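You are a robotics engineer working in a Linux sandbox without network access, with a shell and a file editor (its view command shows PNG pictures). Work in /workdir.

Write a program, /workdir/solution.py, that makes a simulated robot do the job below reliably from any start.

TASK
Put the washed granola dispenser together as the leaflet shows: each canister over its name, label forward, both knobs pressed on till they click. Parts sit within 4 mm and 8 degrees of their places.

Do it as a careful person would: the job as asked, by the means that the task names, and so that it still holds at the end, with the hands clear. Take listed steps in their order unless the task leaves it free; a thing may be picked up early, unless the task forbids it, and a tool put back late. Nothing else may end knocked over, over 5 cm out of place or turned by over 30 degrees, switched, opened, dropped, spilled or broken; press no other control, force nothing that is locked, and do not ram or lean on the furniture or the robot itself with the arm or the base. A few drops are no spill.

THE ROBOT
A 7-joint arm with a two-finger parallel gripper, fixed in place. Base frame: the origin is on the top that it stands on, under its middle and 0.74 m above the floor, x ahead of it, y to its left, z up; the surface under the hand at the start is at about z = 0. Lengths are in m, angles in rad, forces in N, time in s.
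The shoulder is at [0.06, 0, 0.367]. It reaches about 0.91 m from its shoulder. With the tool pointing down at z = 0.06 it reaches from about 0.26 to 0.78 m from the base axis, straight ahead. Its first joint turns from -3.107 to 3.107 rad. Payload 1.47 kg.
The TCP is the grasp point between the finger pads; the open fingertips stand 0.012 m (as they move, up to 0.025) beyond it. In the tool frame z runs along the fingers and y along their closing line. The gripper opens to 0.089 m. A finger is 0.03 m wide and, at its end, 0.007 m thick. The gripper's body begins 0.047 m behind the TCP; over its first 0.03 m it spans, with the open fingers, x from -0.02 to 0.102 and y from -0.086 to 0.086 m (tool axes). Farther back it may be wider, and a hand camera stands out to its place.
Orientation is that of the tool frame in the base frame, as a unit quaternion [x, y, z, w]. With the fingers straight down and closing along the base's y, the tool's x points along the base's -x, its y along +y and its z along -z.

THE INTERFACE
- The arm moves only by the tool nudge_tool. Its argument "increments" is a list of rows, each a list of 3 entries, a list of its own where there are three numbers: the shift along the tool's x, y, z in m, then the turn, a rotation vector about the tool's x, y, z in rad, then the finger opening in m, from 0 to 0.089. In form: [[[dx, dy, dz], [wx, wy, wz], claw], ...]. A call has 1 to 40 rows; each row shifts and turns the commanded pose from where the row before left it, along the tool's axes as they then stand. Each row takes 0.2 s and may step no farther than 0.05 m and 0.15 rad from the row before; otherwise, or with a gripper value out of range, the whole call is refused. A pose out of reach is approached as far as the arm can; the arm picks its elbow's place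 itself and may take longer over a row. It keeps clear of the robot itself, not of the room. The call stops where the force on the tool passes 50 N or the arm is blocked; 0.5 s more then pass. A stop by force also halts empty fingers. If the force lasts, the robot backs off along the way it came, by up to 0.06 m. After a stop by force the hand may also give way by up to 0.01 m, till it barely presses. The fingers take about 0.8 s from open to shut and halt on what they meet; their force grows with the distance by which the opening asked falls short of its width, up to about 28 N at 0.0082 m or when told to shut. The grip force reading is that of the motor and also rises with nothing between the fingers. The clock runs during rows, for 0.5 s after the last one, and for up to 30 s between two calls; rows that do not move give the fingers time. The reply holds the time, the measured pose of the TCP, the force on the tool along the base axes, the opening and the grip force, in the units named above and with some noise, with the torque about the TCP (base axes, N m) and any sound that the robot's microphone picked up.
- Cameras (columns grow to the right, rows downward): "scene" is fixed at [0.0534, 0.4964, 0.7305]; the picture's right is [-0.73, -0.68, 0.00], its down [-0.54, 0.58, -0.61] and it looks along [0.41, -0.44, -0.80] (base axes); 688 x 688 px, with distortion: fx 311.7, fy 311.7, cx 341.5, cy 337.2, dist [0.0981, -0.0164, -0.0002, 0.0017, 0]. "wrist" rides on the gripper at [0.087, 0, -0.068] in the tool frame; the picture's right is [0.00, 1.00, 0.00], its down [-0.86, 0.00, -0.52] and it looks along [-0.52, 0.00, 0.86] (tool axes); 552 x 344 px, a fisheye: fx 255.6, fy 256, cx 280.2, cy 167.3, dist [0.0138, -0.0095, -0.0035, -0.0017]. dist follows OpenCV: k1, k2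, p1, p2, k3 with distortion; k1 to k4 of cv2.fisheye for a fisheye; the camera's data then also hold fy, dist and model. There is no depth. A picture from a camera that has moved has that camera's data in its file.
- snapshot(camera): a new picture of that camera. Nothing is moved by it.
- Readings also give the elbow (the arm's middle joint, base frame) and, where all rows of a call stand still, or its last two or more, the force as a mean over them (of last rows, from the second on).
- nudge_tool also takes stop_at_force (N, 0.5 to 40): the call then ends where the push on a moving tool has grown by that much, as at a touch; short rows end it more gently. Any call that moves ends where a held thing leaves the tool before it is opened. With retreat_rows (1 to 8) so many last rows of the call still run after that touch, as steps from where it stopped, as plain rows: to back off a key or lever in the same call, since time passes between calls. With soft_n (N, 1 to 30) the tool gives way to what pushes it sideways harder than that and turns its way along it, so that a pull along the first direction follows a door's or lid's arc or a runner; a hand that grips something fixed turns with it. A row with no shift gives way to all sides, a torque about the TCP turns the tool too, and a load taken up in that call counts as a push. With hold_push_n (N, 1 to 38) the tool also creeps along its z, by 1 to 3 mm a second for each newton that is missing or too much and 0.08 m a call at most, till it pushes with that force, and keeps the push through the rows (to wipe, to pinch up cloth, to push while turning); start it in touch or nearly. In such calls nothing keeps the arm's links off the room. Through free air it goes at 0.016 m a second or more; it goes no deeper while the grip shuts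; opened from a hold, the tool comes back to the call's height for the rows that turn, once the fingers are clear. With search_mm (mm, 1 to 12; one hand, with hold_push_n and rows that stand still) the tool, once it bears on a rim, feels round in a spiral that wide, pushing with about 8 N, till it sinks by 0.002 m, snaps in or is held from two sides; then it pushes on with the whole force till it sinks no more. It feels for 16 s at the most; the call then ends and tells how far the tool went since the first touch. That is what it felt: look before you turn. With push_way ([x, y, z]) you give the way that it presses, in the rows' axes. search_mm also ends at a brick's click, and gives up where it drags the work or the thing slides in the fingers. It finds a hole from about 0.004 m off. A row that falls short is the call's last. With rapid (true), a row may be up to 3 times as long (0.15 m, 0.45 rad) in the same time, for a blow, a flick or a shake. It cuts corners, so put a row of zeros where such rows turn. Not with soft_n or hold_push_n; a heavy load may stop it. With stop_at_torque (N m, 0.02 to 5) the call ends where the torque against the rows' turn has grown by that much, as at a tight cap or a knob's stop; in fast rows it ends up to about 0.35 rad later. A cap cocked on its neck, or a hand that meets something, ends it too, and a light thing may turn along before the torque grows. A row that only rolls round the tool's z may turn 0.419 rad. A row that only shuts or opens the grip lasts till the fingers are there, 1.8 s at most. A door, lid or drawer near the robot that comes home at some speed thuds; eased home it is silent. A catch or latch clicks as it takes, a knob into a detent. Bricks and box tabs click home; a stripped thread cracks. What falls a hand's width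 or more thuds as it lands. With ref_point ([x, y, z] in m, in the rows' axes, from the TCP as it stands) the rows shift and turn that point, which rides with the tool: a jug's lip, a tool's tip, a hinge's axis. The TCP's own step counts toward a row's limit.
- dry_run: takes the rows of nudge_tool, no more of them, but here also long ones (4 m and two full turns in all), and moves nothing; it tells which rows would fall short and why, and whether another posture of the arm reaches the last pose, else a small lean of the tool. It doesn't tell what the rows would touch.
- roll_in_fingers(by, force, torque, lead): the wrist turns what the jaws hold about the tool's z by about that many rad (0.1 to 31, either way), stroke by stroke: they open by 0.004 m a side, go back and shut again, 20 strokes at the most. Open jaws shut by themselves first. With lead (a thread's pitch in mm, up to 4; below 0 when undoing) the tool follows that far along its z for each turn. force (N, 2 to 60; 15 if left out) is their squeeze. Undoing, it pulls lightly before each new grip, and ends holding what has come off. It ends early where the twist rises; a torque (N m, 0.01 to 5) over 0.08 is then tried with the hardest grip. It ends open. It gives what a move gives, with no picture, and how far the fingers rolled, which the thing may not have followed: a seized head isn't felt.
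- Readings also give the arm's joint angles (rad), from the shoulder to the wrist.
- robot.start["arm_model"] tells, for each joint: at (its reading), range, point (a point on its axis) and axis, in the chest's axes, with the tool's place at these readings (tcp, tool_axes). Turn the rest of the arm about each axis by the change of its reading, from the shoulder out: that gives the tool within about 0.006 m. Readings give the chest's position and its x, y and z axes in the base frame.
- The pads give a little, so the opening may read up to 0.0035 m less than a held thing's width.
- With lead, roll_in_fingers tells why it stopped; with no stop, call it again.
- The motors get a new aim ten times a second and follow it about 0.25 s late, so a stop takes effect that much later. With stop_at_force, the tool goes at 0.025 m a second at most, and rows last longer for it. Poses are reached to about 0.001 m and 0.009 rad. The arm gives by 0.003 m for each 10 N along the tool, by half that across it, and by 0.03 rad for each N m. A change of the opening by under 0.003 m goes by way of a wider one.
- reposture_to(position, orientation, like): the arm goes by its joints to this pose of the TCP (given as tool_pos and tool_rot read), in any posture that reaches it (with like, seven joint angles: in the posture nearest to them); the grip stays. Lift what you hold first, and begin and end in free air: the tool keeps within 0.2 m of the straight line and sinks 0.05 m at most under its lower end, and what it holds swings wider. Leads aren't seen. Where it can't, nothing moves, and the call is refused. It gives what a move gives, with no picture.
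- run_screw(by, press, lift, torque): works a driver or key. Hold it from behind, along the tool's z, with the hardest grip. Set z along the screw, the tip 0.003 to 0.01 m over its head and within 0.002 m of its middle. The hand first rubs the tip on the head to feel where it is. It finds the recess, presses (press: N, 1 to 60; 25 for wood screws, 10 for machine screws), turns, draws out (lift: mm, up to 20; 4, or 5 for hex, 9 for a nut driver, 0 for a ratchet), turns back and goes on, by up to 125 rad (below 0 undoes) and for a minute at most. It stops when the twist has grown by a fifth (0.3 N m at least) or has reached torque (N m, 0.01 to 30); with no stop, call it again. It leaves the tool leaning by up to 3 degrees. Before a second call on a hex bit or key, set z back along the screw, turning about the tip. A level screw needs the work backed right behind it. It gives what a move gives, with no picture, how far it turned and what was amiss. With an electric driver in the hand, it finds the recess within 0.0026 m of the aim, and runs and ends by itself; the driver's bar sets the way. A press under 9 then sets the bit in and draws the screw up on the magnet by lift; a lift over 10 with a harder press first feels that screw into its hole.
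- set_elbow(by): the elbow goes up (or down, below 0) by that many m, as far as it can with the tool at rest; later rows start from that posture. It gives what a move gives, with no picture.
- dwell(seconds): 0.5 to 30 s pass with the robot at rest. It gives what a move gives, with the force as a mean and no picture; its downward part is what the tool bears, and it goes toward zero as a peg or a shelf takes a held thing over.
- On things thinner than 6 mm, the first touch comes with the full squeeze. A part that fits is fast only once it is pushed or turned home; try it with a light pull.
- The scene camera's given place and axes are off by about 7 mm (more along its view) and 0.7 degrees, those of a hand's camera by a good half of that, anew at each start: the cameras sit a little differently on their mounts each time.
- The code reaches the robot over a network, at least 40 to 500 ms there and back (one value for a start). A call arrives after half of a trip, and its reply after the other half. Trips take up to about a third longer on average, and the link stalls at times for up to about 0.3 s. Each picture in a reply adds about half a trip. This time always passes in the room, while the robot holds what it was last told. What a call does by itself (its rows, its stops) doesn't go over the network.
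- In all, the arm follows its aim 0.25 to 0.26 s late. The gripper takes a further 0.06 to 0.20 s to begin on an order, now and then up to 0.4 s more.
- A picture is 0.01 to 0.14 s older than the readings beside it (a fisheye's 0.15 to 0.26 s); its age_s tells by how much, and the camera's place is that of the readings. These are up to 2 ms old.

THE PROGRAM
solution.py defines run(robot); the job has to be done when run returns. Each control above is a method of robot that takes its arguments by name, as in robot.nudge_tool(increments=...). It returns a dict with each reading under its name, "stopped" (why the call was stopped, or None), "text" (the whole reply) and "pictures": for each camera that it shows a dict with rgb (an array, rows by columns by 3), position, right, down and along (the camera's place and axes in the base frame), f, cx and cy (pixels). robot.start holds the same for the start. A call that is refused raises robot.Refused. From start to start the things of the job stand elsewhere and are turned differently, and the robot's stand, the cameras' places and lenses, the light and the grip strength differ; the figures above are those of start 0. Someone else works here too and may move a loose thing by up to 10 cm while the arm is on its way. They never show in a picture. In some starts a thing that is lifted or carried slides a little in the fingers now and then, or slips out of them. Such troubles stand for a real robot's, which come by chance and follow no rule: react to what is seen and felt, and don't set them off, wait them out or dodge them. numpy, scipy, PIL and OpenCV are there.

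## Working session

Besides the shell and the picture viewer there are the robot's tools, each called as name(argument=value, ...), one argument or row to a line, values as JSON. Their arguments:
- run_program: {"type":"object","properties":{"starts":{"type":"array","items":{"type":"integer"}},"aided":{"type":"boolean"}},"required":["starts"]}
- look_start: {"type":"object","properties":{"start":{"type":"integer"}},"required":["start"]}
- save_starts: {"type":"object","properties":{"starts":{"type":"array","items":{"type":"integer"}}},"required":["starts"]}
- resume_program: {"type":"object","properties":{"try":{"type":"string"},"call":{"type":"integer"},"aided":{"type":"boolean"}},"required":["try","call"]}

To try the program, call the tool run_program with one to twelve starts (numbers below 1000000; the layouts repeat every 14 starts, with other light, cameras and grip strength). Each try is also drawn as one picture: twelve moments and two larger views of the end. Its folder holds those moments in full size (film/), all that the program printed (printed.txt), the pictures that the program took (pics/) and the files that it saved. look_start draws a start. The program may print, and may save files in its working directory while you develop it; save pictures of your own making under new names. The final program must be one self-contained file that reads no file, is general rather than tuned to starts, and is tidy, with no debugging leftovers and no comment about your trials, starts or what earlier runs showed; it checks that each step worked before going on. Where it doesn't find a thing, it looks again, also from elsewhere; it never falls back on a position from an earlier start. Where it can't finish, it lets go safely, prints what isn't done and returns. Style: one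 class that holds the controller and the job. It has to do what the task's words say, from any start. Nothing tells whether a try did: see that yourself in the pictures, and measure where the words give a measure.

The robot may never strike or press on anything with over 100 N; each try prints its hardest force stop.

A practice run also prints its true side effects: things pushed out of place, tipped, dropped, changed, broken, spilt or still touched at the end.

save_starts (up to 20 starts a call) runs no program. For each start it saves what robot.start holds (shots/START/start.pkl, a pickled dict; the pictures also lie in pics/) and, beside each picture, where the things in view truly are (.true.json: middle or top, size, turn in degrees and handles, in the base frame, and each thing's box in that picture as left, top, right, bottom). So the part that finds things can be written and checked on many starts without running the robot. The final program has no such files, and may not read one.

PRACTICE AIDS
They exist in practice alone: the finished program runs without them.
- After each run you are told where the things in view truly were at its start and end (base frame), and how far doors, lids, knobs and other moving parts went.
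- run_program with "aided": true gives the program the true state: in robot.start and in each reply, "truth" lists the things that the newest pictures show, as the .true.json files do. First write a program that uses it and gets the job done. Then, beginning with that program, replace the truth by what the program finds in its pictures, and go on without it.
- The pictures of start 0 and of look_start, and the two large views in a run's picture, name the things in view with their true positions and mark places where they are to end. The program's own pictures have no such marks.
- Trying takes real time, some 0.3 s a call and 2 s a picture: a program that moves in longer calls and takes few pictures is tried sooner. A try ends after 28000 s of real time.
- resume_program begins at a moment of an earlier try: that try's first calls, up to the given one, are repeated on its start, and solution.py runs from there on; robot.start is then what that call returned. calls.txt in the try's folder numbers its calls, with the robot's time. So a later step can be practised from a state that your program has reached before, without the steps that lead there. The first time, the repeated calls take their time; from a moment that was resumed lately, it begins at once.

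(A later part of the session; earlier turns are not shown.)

```bash
cd /workdir && sed -n 1,330p src/b_vision.py
```

```text
# ---------------------------------------------------------------- how the things look

def ring(half_x, half_y, z, corner=0.0, centre=(0, 0), steps=4):
    """Corners of a level rectangle in mm, rounded by the radius `corner`."""
    points = []
    for k, (sx, sy) in enumerate(((1, 1), (-1, 1), (-1, -1), (1, -1))):
        for angle in (k + np.linspace(0, 1, steps + 1 if corner else 1)) * np.pi / 2:
            points.append([centre[0] + sx * (half_x - corner) + corner * np.cos(angle),
                           centre[1] + sy * (half_y - corner) + corner * np.sin(angle), z])
    return np.array(points)


def square(half, z, corner=0.0):
    return ring(half, half, z, corner)


def disc(radius, z):
    return ring(radius, radius, z, radius, steps=6)


def block(*limits):
    return np.array(list(product(*np.reshape(limits, (3, 2)))), float)


def turned(points, axis, angle):
    return transform(pose(turn=axis * angle), points)


def walls(*levels, corner=0.0):
    """The four walls of a square tube with levels (inner half, outer half, height)."""
    points = np.vstack([outline for inner, outer, z in levels
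                        for outline in (square(inner, z), square(outer, z, corner))])
    wall = points[points[:, 0] > np.abs(points[:, 1]) - 1e-6]
    return [turned(wall, Z, k * np.pi / 2) for k in range(4)]


def upright(half_x, y, low, high):
    """Corners of a rectangle that faces the front."""
    return np.array([[-half_x, y, low], [half_x, y, low], [half_x, y, high], [-half_x, y, high]], float)


def planes_of(corners):
    return np.unique(ConvexHull(corners).equations.round(6), axis=0)


def stacked(solids):
    """The planes of convex solids as one array, and where each solid's planes begin."""
    return np.concatenate(solids), np.cumsum([0] + [len(planes) for planes in solids[:-1]])


def facing(model, eyes, chosen=slice(None)):
    """Which edge points can show as edges from eyes given in the thing's frame."""
    first, second = (eyes @ faces.T > (faces * model.points[chosen]).sum(axis=1)
                     for faces in model.faces[:, chosen])
    return (first ^ second) | (((first & second) | model.clear) & ~model.smooth[chosen])


def make_model(solids, marks=(), shade=(), colour=None, clear=False, spacing=3.0):
    """Edge points of a thing made of convex solids (given by their corners, in mm).

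    `marks` are printed outlines with the way they face, `shade` are solids that only hide,
    and `colour` names a colour and points that show it. A clear thing hides nothing."""
    lines = [(a, b, way, way) for outline, way in marks for a, b in zip(outline, np.roll(outline, 1, axis=0))]
    for corners in solids:
        hull = ConvexHull(corners)
        for k, neighbours in enumerate(hull.neighbors):
            for other in neighbours[neighbours > k]:
                if hull.equations[k, :3] @ hull.equations[other, :3] < 0.999:
                    a, b = hull.points[np.intersect1d(hull.simplices[k], hull.simplices[other])]
                    lines.append((a, b, hull.equations[k, :3], hull.equations[other, :3]))
    samples = [(a + (b - a) * (k + 0.5) / count, unit(b - a), first, second) for a, b, first, second in lines
               for count in [round(np.linalg.norm(b - a) / spacing + 0.05)] for k in range(count)]
    points, tangents, first, second = np.array(samples, float).transpose(1, 0, 2)
    bend = (first * second).sum(axis=1)
    printed, smooth = bend > 0.9995, (bend > 0.9) & (bend <= 0.9995)
    planes, starts = stacked([planes_of(corners) for corners in (*solids, *shade)])
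    out = unit(first + second)
    angles = np.linspace(0, 2 * np.pi, 16, endpoint=False)[:, None, None] + 0.1
    around = points + 0.3 * (np.cos(angles) * out + np.sin(angles) * np.cross(out, tangents))
    buried = (np.maximum.reduceat(around @ planes[:, :3].T + planes[:, 3], starts, axis=2) < 0).any(axis=2)
    share = buried.mean(axis=0)
    keep = printed | np.where(smooth, ~buried[0], (np.abs(share - 0.5) > 0.04) & (share < 0.9))
    model = SimpleNamespace(
        points=points[keep] * MM, tangents=tangents[keep], faces=np.stack([first, second])[:, keep],
        smooth=smooth[keep], clear=clear, corners=np.concatenate(solids) * MM,
        solids=[planes_of(corners * MM) for corners in (shade if clear else (*solids, *shade))], colour=colour)
    random = np.random.default_rng(0)
    shows = facing(model, unit(random.normal(size=(100, 3)) + Z)).mean(axis=0)
    model.order = np.argsort(random.random(len(shows)) / (shows + 0.02))
    return model


def prism(*outlines):
    return np.vstack(outlines)


def stand_model():
    solids = [prism(ring(144.3, 72.9, 0.6, 8), ring(144.3, 72.9, 10.9, 8))]
    marks, shade = [], [block(-17, 17, 35, 66, 0, 122), block(-98, 98, 32, 52, 106, 122)]
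    for x in (-CUP_X / MM, CUP_X / MM):
        cup = [*walls((31.2, 33.3, 101.3), (31.2, 33.3, 134.8)), *walls((26, 31.2, 101.3), (26, 31.2, 113.8)),
               block(-16, 16, 31.2, 33.3, 134.8, 158.6)]
        solids += [corners + (x, CUP_Y / MM, 0) for corners in cup]
        shade.append(block(x - 45, x + 45, -53.5, 38.4, 10, 13))
        marks += [(ring(45.1, 46.2, 13.3, centre=(x, -7.6)), Z), (upright(30, -35.6, 101.8, 127.4) + X * x, -Y)]
        marks += [(ring(36, 2, 13.3, centre=(x, 12 * k - 43.6)), Z) for k in range(7)]
    return make_model(solids, marks, shade, spacing=5)


def housing_model():
    inner, outer, top = 26.15, 28.9, 50.1
    solids = [block(side * inner, side * outer, -outer, outer, 0, top) for side in (-1, 1)]
    for wall in ((inner, outer), (-inner, -outer)):
        solids.append(block(-inner, inner, *wall, 0, 21))
        for side in (-1, 1):
            solids.append(block(side * 4.6, side * inner, *wall, 21, 37.6))
            solids.append(prism(block(side * 4.6, side * inner, *wall, 37.6, 37.6),
                                block(side * 8, side * inner, *wall, top, top)))
    return make_model(solids)


def wheel_model():
    vanes = [turned(block(4, 21.9, -23.9, 23.9, -0.8, 0.8), Y, k * np.pi / 3) for k in range(6)]
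    shaft, hub = (turned(prism(disc(radius, front), disc(radius, back)), X, -np.pi / 2)
                  for radius, front, back in ((3.5, -49.3, 29.5), (6, -23.9, 23.9)))
    return make_model([*vanes, shaft], shade=[hub], colour=("red", ring(8, 16, 0)))


MODELS = {
    "stand": stand_model(),
    "table": make_model([block(-650, 650, -348, 348, -20, 0)], spacing=12),
    "leaflet": make_model([np.array([[x, y, z] for x in (-210, 210) for y, z in ((0, 0), (142, 264), (142, 260))])],
                          spacing=12),
    "spout": make_model([*walls((24.4, 28.85, 28.5), (24.4, 28.85, 38.4), corner=3),
                         *walls((14.4, 16.3, 0), (24.4, 25.4, 28.5), corner=1)], colour=("dark", square(17, 30))),
    "housing": housing_model(),
    "wheel": wheel_model(),
    "knob": make_model([prism(disc(17.45, 1), *[disc(14.45 + 3 * np.cos(bend), 18.6 + 3 * np.sin(bend))
                                                  for bend in np.linspace(0, np.pi / 2, 5)])],
                       [(disc(11.2, 21.8), Z)], colour=("dark", disc(14, 10)), spacing=2.5),
    "canister": make_model([prism(square(51.75, 48.6, 7), square(51.75, 135.3, 7)),
                            prism(square(51.75, 48.6, 7), square(26, 12.4, 2)),
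                            prism(square(31.85, 0), square(31.85, 12.6))],
                           [(upright(40, -52.3, 70.2, 115.1), -Y), (square(49.6, 135.3, 5), Z)],
                           colour=("label", upright(28, -52, 78, 107)), clear=True, spacing=5),
    "lid": make_model([prism(square(52.85, 7.8, 8.5), square(52.85, 10.4, 8.5)),
                       prism(square(48.4, 0, 6.8), square(48.4, 7.8, 6.8)), prism(disc(11.9, 10.4), disc(11.9, 30.7))],
                      colour=("dark", square(32, 8))),
}


# In how many turns a thing looks nearly the same, and the score that it mostly gets when it is there.
LOOK_ALIKE = {"stand": 2, "housing": 4, "wheel": 2, "canister": 4}
USUAL_SCORE = {"table": 0.5, "stand": 0.75, "leaflet": 0.5,
               "spout": 0.55, "housing": 0.65, "wheel": 0.7, "knob": 0.68, "canister": 0.52, "lid": 0.72}
# How much better than its last place in the fingers another has to fit, to show that a part has slid.
SLIDE_PROOF = {"spout": 0.1, "housing": 0.1, "wheel": 0.03, "knob": 0.1, "canister": 0.1, "lid": 0.1}


def middle_of(kind):
    return np.zeros(3) if kind == "wheel" else Z * MODELS[kind].corners[:, 2].max() / 2


def resting(kind, *turns):
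    """A pose in which a part lies on the table, its middle over the origin; turns are in degrees."""
    place = np.eye(4)
    for axis, degrees in turns:
        place = pose(turn=axis * np.radians(degrees)) @ place
    low = transform(place, MODELS[kind].corners)[:, 2].min()
    return shifted(place, -transform(place, middle_of(kind)) * (1, 1, 0) - Z * low * (bool(turns) or kind == "wheel"))


# The ways in which each part can lie: the upright one first.
RESTS = {kind: [resting(kind)] + [resting(kind, *turns) for turns in others] for kind, others in {
    "table": [], "stand": [], "leaflet": [],
    "wheel": [[(X, -70.6)]],
    "spout": [[(Y, 66.2)], [(Y, 180)]],
    "housing": [[(X, 90)], [(Y, 90)], [(X, 180)]],
    "knob": [[(Y, 90)], [(Y, 180)]],
    "canister": [[(Z, 90 * k), (X, 90)] for k in range(4)] + [[(X, 180)]],
    "lid": [[(X, 154.4)], [(Z, 45), (X, 161.5)], [(X, 180)]]}.items()}
# Ways in which a fallen part may lie, too unsteady to set it down in.
TIPPED = {"canister": [resting("canister", (Z, 90 * k), (X, 68.5)) for k in range(4)]}


# ---------------------------------------------------------------- pictures

FIELD = 1.03
DIRECTIONS = 8


def camera_pose(picture):
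    return pose_from_axes(picture["position"], unit(picture["right"]), unit(picture["down"]), unit(picture["along"]))


def contrast_weight(contrast):
    """From 0 for grain to 1 for a clear edge; `contrast` is the relative change for each pixel."""
    contrast = np.maximum(contrast - 0.008, 0)
    return contrast / (contrast + 0.02)


def edge_maps(rgb):
    """For each direction, how much nearer than its surroundings each pixel is to an edge that runs square to it."""
    image = np.log(cv2.GaussianBlur(rgb, (0, 0), 0.8) + 20)
    dx, dy = (cv2.Sobel(image, cv2.CV_32F, *order, scale=1 / 8) for order in ((1, 0), (0, 1)))
    angles = np.arange(DIRECTIONS) * np.pi / DIRECTIONS
    slopes = [np.sqrt(((dx * float(np.cos(a)) + dy * float(np.sin(a))) ** 2).mean(axis=2)) for a in angles]
    maps = []
    for k, angle in enumerate(angles):
        line = np.zeros((3, 3), np.uint8)
        column, row = round(np.cos(angle)), round(np.sin(angle))
        line[1 + row, 1 + column] = line[1 - row, 1 - column] = 1
        crest = slopes[k] >= cv2.dilate(slopes[k], line)
        thin = crest * contrast_weight(slopes[k] - 1.3 * slopes[k - DIRECTIONS // 2])
        maps.append(np.max([share * cv2.dilate(thin, cv2.getStructuringElement(cv2.MORPH_ELLIPSE, (size, size)))
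                            for size, share in ((1, 1), (3, 0.9), (5, 0.65), (7, 0.3))], axis=0))
    return np.array([127 * (near - cv2.blur(near, (25, 25))) for near in maps]).astype(np.int8)


def make_view(picture, tool, opening, mount_error):
    rgb = picture["rgb"].astype(np.float32)
    hand = np.concatenate([finger_boxes(opening), palm_boxes(opening)[:4]]) + np.array([[-1.5], [1.5]]) * MM
    return SimpleNamespace(
        rgb=rgb, edges=edge_maps(rgb), given=camera_pose(picture), camera=camera_pose(picture) @ mount_error,
        focal=(float(picture["f"]), float(picture["fy"])), dist=[float(k) for k in picture["dist"]],
        centre=(float(picture["cx"]), float(picture["cy"])), tool=tool, hand=box_solids(hand))


def box_solids(solids):
    return [np.column_stack([np.vstack([np.eye(3), -np.eye(3)]), np.concatenate([-high, low])])
            for low, high in solids]


def pixels_of(view, x, y, z):
    """Columns and rows of points in the camera's frame, and whether they are in the picture."""
    radius = np.sqrt(x * x + y * y) + 1e-9
    angle = np.minimum(np.arctan2(radius, z), 1.3)
    squared, (k1, k2, k3, k4) = angle * angle, view.dist[:4]
    scale = angle * (1 + squared * (k1 + squared * (k2 + squared * (k3 + squared * k4)))) / radius
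    column, row = x * scale * view.focal[0] + view.centre[0], y * scale * view.focal[1] + view.centre[1]
    height, width = view.rgb.shape[:2]
    return column, row, (angle < FIELD) & (column > 4) & (column < width - 5) & (row > 4) & (row < height - 5)


def project(view, points):
    column, row, inside = pixels_of(view, *transform(inverse(view.camera), points).T)
    return np.stack([column, row], axis=-1), inside


def hidden(points, eye, place, solids):
    """Which points are hidden from the eye by convex solids that stand at a pose."""
    if not len(solids) or not len(points):
        return np.zeros(len(points), bool)
    planes, starts = stacked(solids)
    points, eye = transform(inverse(place), points), transform(inverse(place), eye)
    outside = points @ planes[:, :3].T + planes[:, 3] + 0.15 * MM
    rate = unit(eye - points) @ planes[:, :3].T + 1e-12
    reach = -outside / rate
    enter = np.maximum(np.maximum.reduceat(np.where(rate < 0, reach, -np.inf), starts, axis=1), 0)
    leave = np.minimum.reduceat(np.where(rate > 0, reach, np.inf), starts, axis=1)
    return ((leave > enter) & (enter < np.linalg.norm(eye - points, axis=1, keepdims=True))).any(axis=1)


def in_sight(view, points, others):
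    """Which points the picture shows, past the hand, the robot's foot and other things."""
    seen = project(view, points)[1]
    screens = [(view.tool, view.hand), (np.eye(4), box_solids(PEDESTAL))]
    for place, solids in screens + [(thing.pose, MODELS[thing.kind].solids) for thing in others]:
        seen[seen] = ~hidden(points[seen], view.camera[:3, 3], place, solids)
    return seen


def visible_edges(view, kind, place, others):
    """Indices of the edge points of a thing that a picture shows."""
    model, eye = MODELS[kind], view.camera[:3, 3]
    chosen = np.flatnonzero(facing(model, transform(inverse(place), eye)))
    points = transform(place, model.points[chosen])
    clear = (points[:, 2] > -0.002) & ~hidden(points, eye, place, model.solids)
    return chosen[clear][in_sight(view, points[clear], others)]


def edge_scores(view, kind, places, chosen):
    """For many poses: the summed evidence of the chosen edge points, and how many could show."""
    model = MODELS[kind]
    local = (inverse(view.camera).astype(np.float32)[:3] @ places).transpose(1, 0, 2)
    x, y, z = local @ np.vstack([model.points[chosen].T, np.ones(len(chosen))]).astype(np.float32)
    dx, dy, dz = local[..., :3] @ model.tangents[chosen].T.astype(np.float32)
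    column, row, inside = pixels_of(view, x, y, z)
    distance = np.sqrt(x * x + y * y + z * z)
    receding = (dz + (x * dx + y * dy + z * dz) / distance) / (z + distance + 1e-6)
    direction = np.arctan2(dx - x * receding, y * receding - dy) * (DIRECTIONS / np.pi) + (DIRECTIONS + 0.5)
    height, width = view.rgb.shape[:2]
    index = ((direction.astype(np.int32) % DIRECTIONS * height + (row + 0.5).astype(np.int32)) * width
             + (column + 0.5).astype(np.int32))
    shown = inside & facing(model, -(local[..., :3] * local[..., 3:]).sum(axis=0), chosen)
    return (view.edges.take(index, mode="clip") * shown).sum(axis=1) / 127, shown.sum(axis=1)


def nearest_edges(view, pixels, normals, reach):
    """How far along each normal the likeliest edge lies, in pixels, and its weight."""
    steps = np.arange(-reach - 2.5, reach + 2.6, 0.25)
    profile = 0
    for side in (-1, 0, 1):
        grid = pixels[:, None] + steps[:, None] * normals[:, None] + side * (normals[:, None, ::-1] * (1, -1))
        profile = profile + cv2.remap(view.rgb, grid.astype(np.float32), None, cv2.INTER_CUBIC) / 3
    slope = 4 * np.sqrt((gaussian_filter1d(profile, 2.5, axis=1, order=1) ** 2).mean(axis=2))
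    weight = contrast_weight(slope / (profile.mean(axis=2) + 20))
    crest = (slope > np.roll(slope, 1, axis=1)) & (slope >= np.roll(slope, -1, axis=1)) & (np.abs(steps) <= reach)
    best = np.clip((crest * weight * np.exp(-(steps / reach) ** 2)).argmax(axis=1), 1, len(steps) - 2)
    each = np.arange(len(best))
    before, top, after = (slope[each, best + k] for k in (-1, 0, 1))
    fraction = np.clip(0.5 * (before - after) / np.minimum(before - 2 * top + after, -1e-9), -0.5, 0.5)
    return steps[best] + 0.25 * fraction, weight[each, best] * crest[each, best]


def crowding(pixels):
    """For each point, how many fall on the same spot of the picture; together they count as one."""
    _, spots, counts = np.unique(pixels // 2.5 @ (1, 1000), return_inverse=True, return_counts=True)
    return counts[spots]


def freedom(axes, shifts, turns, pivot):
    """Likely small motions, as twists: shifts along and turns about the columns of `axes` through a pivot."""
    axes = np.asarray(axes)[:3, :3].T
    return np.vstack([np.hstack([np.reshape(shifts, (-1, 1)) * axes, np.zeros((3, 3))]),
                      np.reshape(turns, (-1, 1)) * np.hstack([np.cross(pivot, axes), axes])])
```

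```bash
cd /workdir && sed -n 330,575p src/b_vision.py; cat dev/h5.py
```

```text
CAMERA_PLAY = freedom(np.eye(3), [0.005] * 3, [0.008] * 3, np.zeros(3))


def twisted(twists):
    """The motions (4 x 4) of twists."""
    generators = generators_of(twists)
    motion = term = np.eye(4)
    for k in range(1, 10):
        term = term @ generators / k
        motion = motion + term
    return motion


def refine(views, things, freedoms, others=(), camera_freedom=None, reaches=(3, 2.5, 2, 1.5, 1.5)):
    """Moves things within their freedoms till their edges meet those in the pictures.

    Each thing gets its new pose, a score from 0 to 1 and the number of its edge points that
    were in sight. With `camera_freedom` the camera's seat is fitted too, and its change returned."""
    bases = [*freedoms, np.zeros((6, 6)) if camera_freedom is None else camera_freedom]
    starts, cameras = [thing.pose for thing in things], [view.camera for view in views]
    amounts = np.zeros((len(bases), 6))
    for turn, reach in enumerate(reaches):
        if turn in (0, 2):
            chosen = [[visible_edges(view, thing.kind, thing.pose, [t for t in (*things, *others) if t is not thing])
                       for view in views] for thing in things]
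        rows, offsets, weights = [np.zeros((0, amounts.size))], [[]], [[]]
        for k, thing in enumerate(things):
            model, evidence, outline = MODELS[thing.kind], 0, 1e-9
            for view, indices in zip(views, chosen[k]):
                if len(indices) < 4:
                    continue
                points = transform(thing.pose, model.points[indices])
                pixels = project(view, points)[0]
                slopes = np.stack([project(view, points + 1e-5 * axis)[0] - pixels for axis in np.eye(3)], 2) / 1e-5
                along = (slopes @ (model.tangents[indices] @ thing.pose[:3, :3].T)[..., None])[..., 0]
                normals = unit(along[:, ::-1] * (1, -1))
                offset, weight = nearest_edges(view, pixels, normals, reach)
                pull = (normals[:, None] @ slopes)[:, 0]
                row = np.zeros((len(indices), len(bases), 6))
                row[:, k] = np.hstack([pull, np.cross(points, pull)]) @ bases[k].T
                pull, points = pull @ view.camera[:3, :3], transform(inverse(view.camera), points)
                row[:, -1] = -np.hstack([pull, np.cross(points, pull)]) @ bases[-1].T
                rows.append(row.reshape(len(row), -1))
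                offsets.append(offset)
                weights.append(weight)
                share = 1 / crowding(pixels)
                evidence, outline = evidence + share @ (weight * np.exp(-0.5 * offset ** 2)), outline + share.sum()
            thing.seen = sum(len(indices) for indices in chosen[k])
            thing.score = evidence / outline * thing.seen / (thing.seen + 10)
        rows, offsets, weights = np.concatenate(rows), np.concatenate(offsets), np.concatenate(weights)
        step = np.zeros(amounts.size)
        for _ in range(4):
            trust = weights / (1 + ((offsets - rows @ step) / (0.3 * reach)) ** 2)
            step = np.linalg.solve(rows.T * trust @ rows + np.eye(amounts.size),
                                   rows.T @ (trust * offsets) - amounts.ravel())
        amounts += step.reshape(amounts.shape)
        motions = [twisted(amount @ basis) for amount, basis in zip(amounts, bases)]
        for thing, start, motion in zip(things, starts, motions):
            thing.pose = motion @ start
        for view, camera in zip(views, cameras):
            view.camera = camera @ motions[-1]
    return twisted(amounts[-1] @ bases[-1])


def colours_at(views, points, others):
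    """Mean log colour (red, green, blue) at points, over the pictures that show them, near ones first."""
    total, weight = np.zeros(3), 1e-9
    for view in views:
        seen = points[in_sight(view, points, others)]
        if len(seen):
            pixels = project(view, seen)[0]
            column, row = np.rint(pixels).astype(int).T
            area = cv2.contourArea(cv2.convexHull(pixels.astype(np.float32)))
            total, weight = total + area * np.log(view.rgb[row, column] + 10).mean(axis=0), weight + area
    return total / weight


def tint(views, thing, others):
    """How clearly, from 0 to 1, a thing shows the colours that it should."""
    name, points = MODELS[thing.kind].colour or (None, disc(0, 0))
    red, green, blue = colours_at(views, transform(thing.pose, points * MM), others)
    if name == "dark":
        around = transform(pose(thing.pose[:3, 3] * (1, 1, 0)), disc(1.9 * size_of(thing.kind) / MM, 0) * MM)
        clear = min((colours_at(views, around, others)[1] - green - 0.3) / 0.4, 1)
    else:
        clear = {"red": (red - green - 0.2) / 0.3, "label": (green - blue) / 0.2, None: 1}[name]
    if thing.kind == "knob":
        cap, socket = (colours_at(views, transform(thing.pose, disc(8, z) * MM), [thing, *others])[1] for z in (22.2, 0.5))
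        clear *= np.clip(0.5 + ((cap or green + 0.3) - (socket or green + 0.3)) / 0.5, 0, 1)
    return float(np.clip(clear, 0, 1))


def colour_credit(views, thing, others):
    return 0.5 + 0.5 * tint(views, thing, others)


def sift(views, kind, places, stages, sight=None, order=None):
    """Sifts poses by their edges in stages of (edge points used, poses kept), and gives the best first.

    `sight` tells for each picture which of the poses it shows, `order` which edge points to use."""
    places, kept, first = np.asarray(places, np.float32), np.arange(len(places)), 0
    evidence, shown = np.zeros(len(places)), np.zeros(len(places))
    for count, keep in stages:
        for k, view in enumerate(views):
            chosen = (MODELS[kind].order if order is None else order[k])[first:count]
            batch = kept if sight is None else kept[sight[k][kept]]
            for part in np.array_split(batch, len(batch) * len(chosen) // 16000 + 1):
                found, tried = edge_scores(view, kind, places[part], chosen)
                evidence[part] += found
                shown[part] += tried
        kept, first = kept[np.argsort(-evidence[kept] / (shown[kept] + 0.25 * count + 1e-3))[:keep]], count
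    return kept


def new_thing(kind, place):
    return SimpleNamespace(kind=kind, pose=place, score=0.0, seen=0, moves=0, hinders=[])


def size_of(kind):
    return np.linalg.norm(MODELS[kind].points - middle_of(kind), axis=1).mean()


def on_table(place, shift=0.004, turn=0.08, lift=0.0, tilt=0.0):
    return freedom(np.eye(3), (shift, shift, lift), (tilt, tilt, turn), place[:3, 3])


def likeness(thing):
    """About 1 for a thing that is there, under 0.6 for one that is not."""
    return thing.score / USUAL_SCORE[thing.kind]


def fit_near(views, kind, starts, steps, counts, play, others, tries=1):
    """The best fit from a grid of poses round each start: `counts` times each twist of `steps`, both ways.

    The likeliest few poses are refined within the freedom `play`."""
    amounts = np.array(list(product(*[range(-count, count + 1) for count in counts])))
    amounts = amounts[np.argsort(np.abs(amounts).sum(axis=1), kind="stable")]
    motions, shuffle, fits = twisted(amounts @ steps), np.random.default_rng(0).permutation, []
    for start in starts:
        order = [shuffle(visible_edges(view, kind, start, others)) for view in views]
        ranked = sift(views, kind, motions @ start, ((50, len(motions) // 8 + 20), (400, 300)), order=order)
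        for _ in range(tries):
            if len(ranked):
                fits.append(new_thing(kind, motions[ranked[0]] @ start))
                refine(views, fits[-1:], [play], others, reaches=(3, 2.5, 2, 1.5, 1.5) if play.any() else ())
                ranked = ranked[np.abs(amounts[ranked] - amounts[ranked[0]]).max(axis=1) > 2]
    return max(fits, key=likeness)


def rolls_of(kind, place):
    """The poses in which a part may be when its axis is at a pose: a wheel's vanes may stand at any turn."""
    return [place @ pose(turn=Y * np.radians(roll)) for roll in ((0, -12, 12, -24, 24) if kind == "wheel" else (0,))]


def look_alikes(kind):
    """The turns of a thing, in its own frame, that hardly change its outline."""
    if kind == "knob":
        return [np.eye(4), pose(2 * middle_of(kind), Y * np.pi)]
    return spins(LOOK_ALIKE.get(kind, 1))[:LOOK_ALIKE.get(kind, 1) // SYMMETRY[kind] or 1]


def best_look_alike(views, kind, place, play, others):
    """Refines a thing in each of the turns in which it looks nearly the same, and gives the best."""
    variants = [new_thing(kind, place @ turn) for turn in look_alikes(kind)]
    for thing in variants:
        refine(views, [thing], [play], others, reaches=(2.5, 2, 1.5))
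        thing.score *= colour_credit(views, thing, others)
    return max(variants, key=likeness)


def fit_on_table(views, kind, place, step, others):
    """Fits a thing that lies on the table from a rough pose."""
    loose = 0.0 if abs(place[2, 2]) > 0.999 else 1.0
    play = on_table(place, lift=0.001 * loose, tilt=0.03 * loose)
    rough = fit_near(views, kind, [place], on_table(place, step / 3, step / 3 / size_of(kind)),
                     (3, 3, 0, 0, 0, 0 if kind == "knob" and not loose else 3), 0 * play, others)
    return best_look_alike(views, kind, rough.pose, play, others)


def fit_leaning(views, thing, others):
    """The fit of a fallen thing, or a clearly better one in which it leans on something."""
    kind, middle = thing.kind, transform(thing.pose, middle_of(thing.kind))
    near = sorted(views, key=lambda view: -len(visible_edges(view, kind, thing.pose, others))
                  / np.linalg.norm(view.camera[:3, 3] - middle))[:3]
    step, play = size_of(kind) / 16, freedom(np.eye(3), [0.003] * 3, [0.06] * 3, middle)
    rough = fit_near(near, kind, [shifted(thing.pose, Z * 2 * step)], freedom(np.eye(3), [step] * 3, [0.08] * 3, middle),
                     (4, 4, 2, 5, 5, 2), play, others, tries=3)
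    leaning = best_look_alike(views, kind, rough.pose, play, others)
    return leaning if likeness(leaning) > max(likeness(thing) + 0.12, 0.75) else thing


def find(views, kind, cells, step, others, rests=None, yaws=None, tries=4):
    """The likeliest things of a kind that lie over the given table points, best first."""
    radius, turns = size_of(kind), []
    for rest in rests or RESTS[kind][:1]:
        low, high = yaws or (0, 2 * np.pi / (SYMMETRY[kind] if abs(rest[2, 2]) > 0.999 else 1))
        count = int((high - low) * radius / (1.3 * step)) + 1
        turns += [pose(turn=Z * yaw) @ rest for yaw in np.linspace(low, high, count, endpoint=False)]
    sight = np.array([in_sight(view, cells + Z * (0.015 + middle_of(kind)[2]), others) for view in views])
    cells, sight, left = cells[sight.any(axis=0)], sight[:, sight.any(axis=0)], [np.zeros((0, 4, 4))]
    for turn in turns if len(cells) else ():
        places = shifted(np.tile(turn.astype(np.float32), (len(cells), 1, 1)), cells)
        left.append(places[sift(views, kind, places, ((20, len(cells) // 12 + 50), (80, 60)), sight)])
    left, found = np.concatenate(left).astype(float), []
    middles = left[:, :3, :3] @ middle_of(kind) + left[:, :3, 3]
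    order = sift(views, kind, left, ((400, len(left)),), [in_sight(view, middles + Z * 0.015, others) for view in views])
    while len(order) and len(found) < tries:
        found.append(fit_on_table(views, kind, left[order[0]], step, others))
        apart = np.linalg.norm(middles[order] - middles[order[0]], axis=1) > max(0.6 * radius, 0.015)
        order = order[apart | (left[order, :3, 2] @ left[order[0], :3, 2] < 0.5)]
    return sorted(found, key=lambda thing: -thing.score)


def calibrate(views, stand, others):
    """Fits the stand and the camera's true seat on the hand to the pictures, and gives that seat's error."""
    corners, sightings = box_points(HULLS["stand"][:3], 1), []
    for view in views:
        seen = fit_near([view], "stand", [stand.pose], on_table(stand.pose, 0.0025, 0.015, lift=0.005),
                        (6, 6, 3, 0, 0, 2), on_table(stand.pose, lift=0.004, tilt=0.01), others)
        if seen.score > 0.5 and seen.seen > 400:
            sightings.append((view.camera, transform(inverse(view.camera) @ seen.pose, corners)))

    def gaps(amounts):
        error, place = twisted(amounts[:6] @ CAMERA_PLAY), twisted(amounts[6:] @ on_table(stand.pose)) @ stand.pose
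        misses = [transform(camera @ error, points) - transform(place, corners) for camera, points in sightings]
        return np.concatenate([np.ravel(misses) / 0.004, amounts])

    best = least_squares(gaps, np.zeros(12), loss="soft_l1").x
    stand.pose = twisted(best[6:] @ on_table(stand.pose)) @ stand.pose
    for view in views:
        view.camera = view.camera @ twisted(best[:6] @ CAMERA_PLAY)
    refine(views, [stand], [on_table(stand.pose)], others, CAMERA_PLAY, reaches=(3, 3, 2.5, 2, 1.5, 1.5))
    return inverse(views[0].given) @ views[0].camera


def redness(views, points, others):
    red, green, _ = colours_at(views, points, others)
    return red - green


def table_grid(place, half_x, half_y, step):
    """Points on the table round a pose."""
    xs, ys = (np.arange(-half, half + step / 2, step) for half in (half_x, half_y))
    grid = np.stack(np.meshgrid(xs, ys, [0.0]), axis=-1).reshape(-1, 3)
    return transform(pose(place[:3, 3] * (1, 1, 0), Z * yaw_of(place)), grid)


# ======================================================= dev harness
import pickle,sys,time,traceback,builtins
LOG=open('log.txt','a',buffering=1)
def log(*a): builtins.print(*[np.round(x,3) if isinstance(x,(np.ndarray,float,np.floating)) else x for x in a],file=LOG)
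np.set_printoptions(suppress=True,linewidth=200)
KIND={'black spout':'spout','wheel housing':'housing','paddle wheel':'wheel','ribbed knob':'knob','granola canister':'canister','muesli canister':'canister','canister lid':'lid','dispenser stand':'stand','leaflet':'leaflet'}
CENTRE=dict(spout=[0,0,.019],housing=[0,0,.025],wheel=[0,-.01,0],knob=[0,0,.0105],canister=[0,0,.0675],lid=[0,0,.0155],stand=[0,0,.08],leaflet=[0,.0965,.133])
def print(*a):
    log('PRINT',*a)
    if not a[0].startswith('Setback'): builtins.print(*a)
CAP=1500
CHAOS={}
UNTIL=None
class Proxy:
    def __init__(s,r): s.r=r; s.start=r.start; s.Refused=r.Refused; s.n=0; s.truth=r.start.get('truth') or []; s.calls=open('calls2.txt','a',buffering=1)
    def __getattr__(s,name):
        def call(**k):
            s.n+=1
            if s.n>CAP: raise KeyError('call cap')
            try: r=getattr(s.r,name)(**k)
            except s.Refused as e: log('   REFUSED',s.n,name,str(e)[:200]); raise
            if name=='snapshot': s.truth=r.get('truth') or []
            else:
                ex=[l[:90] for l in r['text'].split('\n') if not re.match(r'(t|tool_pos|tool_rot|force|ft_torque|opening|grasp_force|joint angles|elbow|joints allow.*|stopped in.*|chest.*):',l)]
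                fr=sys._getframe(1); who=[]
                while fr and len(who)<5:
                    if fr.f_code.co_name not in ('<genexpr>','<listcomp>','send','wrapper'): who.append(fr.f_code.co_name)
                    fr=fr.f_back
                line=[s.n,name,len(k.get('increments',[])),k.get('stop_at_force'),'/'.join(who),'t',r['t'],r['tool_pos'],'F',r['force'],'op',r['opening'],r['grasp_force'],r['stopped'],ex]
                builtins.print(*line,r['joint angles'],file=s.calls)
                if r['stopped'] or 'heard' in r['text']: log('   STOP',*[str(x)[:110] for x in line])
            return r
        return call
class Dev(Assembler):
    n=0
    def __init__(s,robot): super().__init__(Proxy(robot)); s.seen_truth={}; s.dropped=Counter(); s.dice=np.random.default_rng(int(robot.start['pictures']['wrist']['rgb'].sum()))
    def dump(s):
        th=[dict(kind=t.kind,pose=t.pose,moves=t.moves,redness=getattr(t,'redness',0),fit=[k for k,v in s.fitted.items() if v is t],held=t is s.held,
                 **({'in_hand':t.in_hand,'as_gripped':t.in_hand,'site':[i for i,x in enumerate(GRIP_SITES[t.kind]) if x is t.site][0]} if t is s.held else {})) for t in s.things]
        return dict(things=th,table=s.table and s.table.pose,mount_error=s.mount_error,red_side=s.red_side,opening=s.opening,unexplored=s.unexplored_height,reading={k:v for k,v in s.reading.items() if k not in('pictures','truth')})
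    def look(s):
        s.heed(s.robot.dwell(seconds=0.5))
        pic=s.robot.snapshot(camera='wrist')['pictures']['wrist']
        fr=sys._getframe(1); who=[]
        while fr and len(who)<2:
            if fr.f_code.co_name not in ('<listcomp>','look_at','<lambda>') and (not who or who[-1]!=fr.f_code.co_name): who.append(fr.f_code.co_name)
            fr=fr.f_back
        s.tag='p%03d_%s'%(s.n,who[0]); s.n+=1
        rec=dict(pic={k:v for k,v in pic.items() if k!='rgb'},png=cv2.imencode('.png',pic['rgb'])[1].tobytes(),tool=s.tool,opening=s.reading['opening'],truth=s.robot.truth,tag=who,state=s.dump(),joints=s.joints,call=s.robot.n)
        pickle.dump(rec,open(s.tag+'.pkl','wb'))
        for t in s.robot.truth: s.seen_truth[t['name'],tuple(np.round(t['centre'],2))]=t
        return make_view(pic,s.tool,s.reading['opening'],s.mount_error)
    def err(s,kind,P,frame=None,truth=None):
        c=transform(P,CENTRE[kind]); T=[t for t in truth or s.robot.truth if KIND.get(t['name'])==kind]
        if not T: return 'no truth'
        t=min(T,key=lambda t:np.linalg.norm(t['centre']-c)); d=1000*(c-t['centre'])
        if frame is not None: d=d@frame[:3,:3]
        m=360/SYMMETRY[kind]; dy=(np.degrees(yaw_of(P))-t['yaw']+m/2)%m-m/2
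        return 'err %s yaw %.1f tilt %.0f/%s'%(np.round(d,1),dy,np.degrees(np.arccos(np.clip(P[2,2],-1,1))),t['tilt'])
    def report(s):
        for t in s.things: log('  ',t.kind,t.pose[:3,3],'like',likeness(t),t.seen,s.err(t.kind,t.pose,truth=list(s.seen_truth.values())),round(getattr(t,'redness',0),2))
    def survey(s):
        t0=time.process_time(); super().survey()
        log('SURVEY t',s.reading['t'],'cpu',time.process_time()-t0,'pics',s.n,'mount',1000*s.mount_error[:3,3],1000*turn_of(s.mount_error),'red',s.red_side,'missing',s.missing())
        log('  table',transform(inverse(s.stand.pose),s.table.pose[:3,3]),np.degrees(yaw_of(inverse(s.stand.pose)@s.table.pose)),likeness(s.table)); s.report()
    def search(s):
        t0=time.process_time(); s.seen_truth={}; log('SEARCH',s.missing(),s.lost_at); super().search(); log('  searched cpu',time.process_time()-t0,'missing',s.missing()); s.report()
    def check_find(s,t,v):
        l=likeness(t); super().check_find(t,v); log('  ',s.tag,'check',t.kind,t.pose[:3,3],l,t.seen,any(x is t for x in s.things),s.err(t.kind,t.pose,truth=list(s.seen_truth.values())),*s.last)
    def follow_part(s,t):
        r=super().follow_part(t); log('  ',s.tag,'follow',t.kind,r is not None and 1000*np.linalg.norm(transform(r,t.pose[:3,3])-t.pose[:3,3]),s.err(t.kind,t.pose),'like',*s.last); return r
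    def follow_stand(s,v):
        b=s.stand.pose; super().follow_stand(v)
        if b is not s.stand.pose: log('  ',s.tag,'STAND MOVED',1000*(s.stand.pose-b)[:3,3],s.err('stand',s.stand.pose))
    def fits_in_hand(s,views):
        r=super().fits_in_hand(views); T=views[0].tool if len(views)==1 else s.tool; B=T@inverse(views[0].tool)
        log('  ',s.tag,'hand',len(views),*['%s %.2f %s'%(n,likeness(f),s.err(f.kind,B@f.pose,T).split(' yaw')[0]) for n,f in zip(('steady','slid'),r)],'shift',np.round(1000*(inverse(T)@B@r[1].pose-s.held.in_hand)[:3,3],1),'turn',np.round(np.degrees(gap_between(r[0].pose,r[1].pose)[1]),1)); return r
    def fit_on_stand(s,t,side,views):
        r=super().fit_on_stand(t,side,views); d,a=misfit(t.kind,r.pose,s.seat(t.kind,side))
        log('  ',s.tag,'seated',t.kind,d<0.004 and a<0.1 and likeness(r)>0.8,'misfit',1000*d,np.degrees(a),s.err(t.kind,r.pose,s.stand.pose),'like',likeness(r),len(views)); return r
    def take(s,t,plan):
        log('TAKE',t.kind,t.pose[:3,3],'cost',plan.cost,'lean',int(np.degrees(np.arccos(min(1,-plan.empty.path[0][2,2])))),'t',s.reading['t'],'call',s.robot.n,'cpu',int(time.process_time())); super().take(t,plan); log('   gripped',s.reading['opening'])
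    def put_down(s): log('PUT',s.held.kind); super().put_down()
    def insert(s,side):
        kind=s.held.kind
        if CHAOS.get(kind) and s.dropped[kind]<CHAOS.get('most',1) and s.dice.random()<CHAOS[kind]:
            s.dropped[kind]+=1; plan=s.plan_fit(kind,side,s.held.in_hand,s.held.site); route=s.route_to(plan.joints); u=s.dice.uniform(-0.25,1.15)
            if u<0: s.move(shifted(s.tool,-Z*s.dice.uniform(0,0.06)),0.004,touch=4)
            else:
                k=min(u,0.9999)*(len(route)-1); i=int(k); q=route[i]+(k-i)*(route[i+1]-route[i]); s.travel(route[:i+1]+[q],forward(s.arm,q)[0][0])
            log('PRINT CHAOS',kind,round(u,2),round(s.tool[2,3],2))
            s.robot.nudge_tool(increments=[[[0,0,0],[0,0,0],s.held.site.width+s.dice.choice([0.002,0.008])]]*4); s.grip(0)
        return super().insert(side)
    def press_home(s,kind,goal,way):
        r=super().press_home(kind,goal,way); log('   press',kind,r,'left',1000*(s.tool-goal)[:3,3]@way,'clicked',s.clicked); return r
    def route_to(s,g):
        t0=time.process_time(); r=super().route_to(g)
        if time.process_time()-t0>3 or r is None: log('   route',r and len(r),time.process_time()-t0)
        return r
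    def advance(s):
        log('ADV',s.robot.n)
        if s.open_places()[0][0]==UNTIL: raise KeyError('until')
        pickle.dump(s.dump(),open('s%04d.pkl'%s.robot.n,'wb')); s.last=()
        return super().advance()
_refine=refine; RECENT=[]
def refine(views,things,*a,**k):
    r=_refine(views,things,*a,**k); k.get('reaches',1) and RECENT.append(things[0]); return r
Dev.last=property(lambda s:[[(round(float(likeness(t)),2),t.seen) for t in RECENT[:4]],RECENT.clear() or ''],lambda s,v:RECENT.clear())
_look=Dev.look
Dev.look=lambda s:(RECENT.clear(),_look(s))[1]
def run(robot):
    d=Dev(robot)
    try: d.run()
    except Exception: log(traceback.format_exc()); builtins.print(traceback.format_exc()[-40:])
    log('END t',d.reading['t'],'cpu',time.process_time(),'pics',d.n,'calls',d.robot.n)
```

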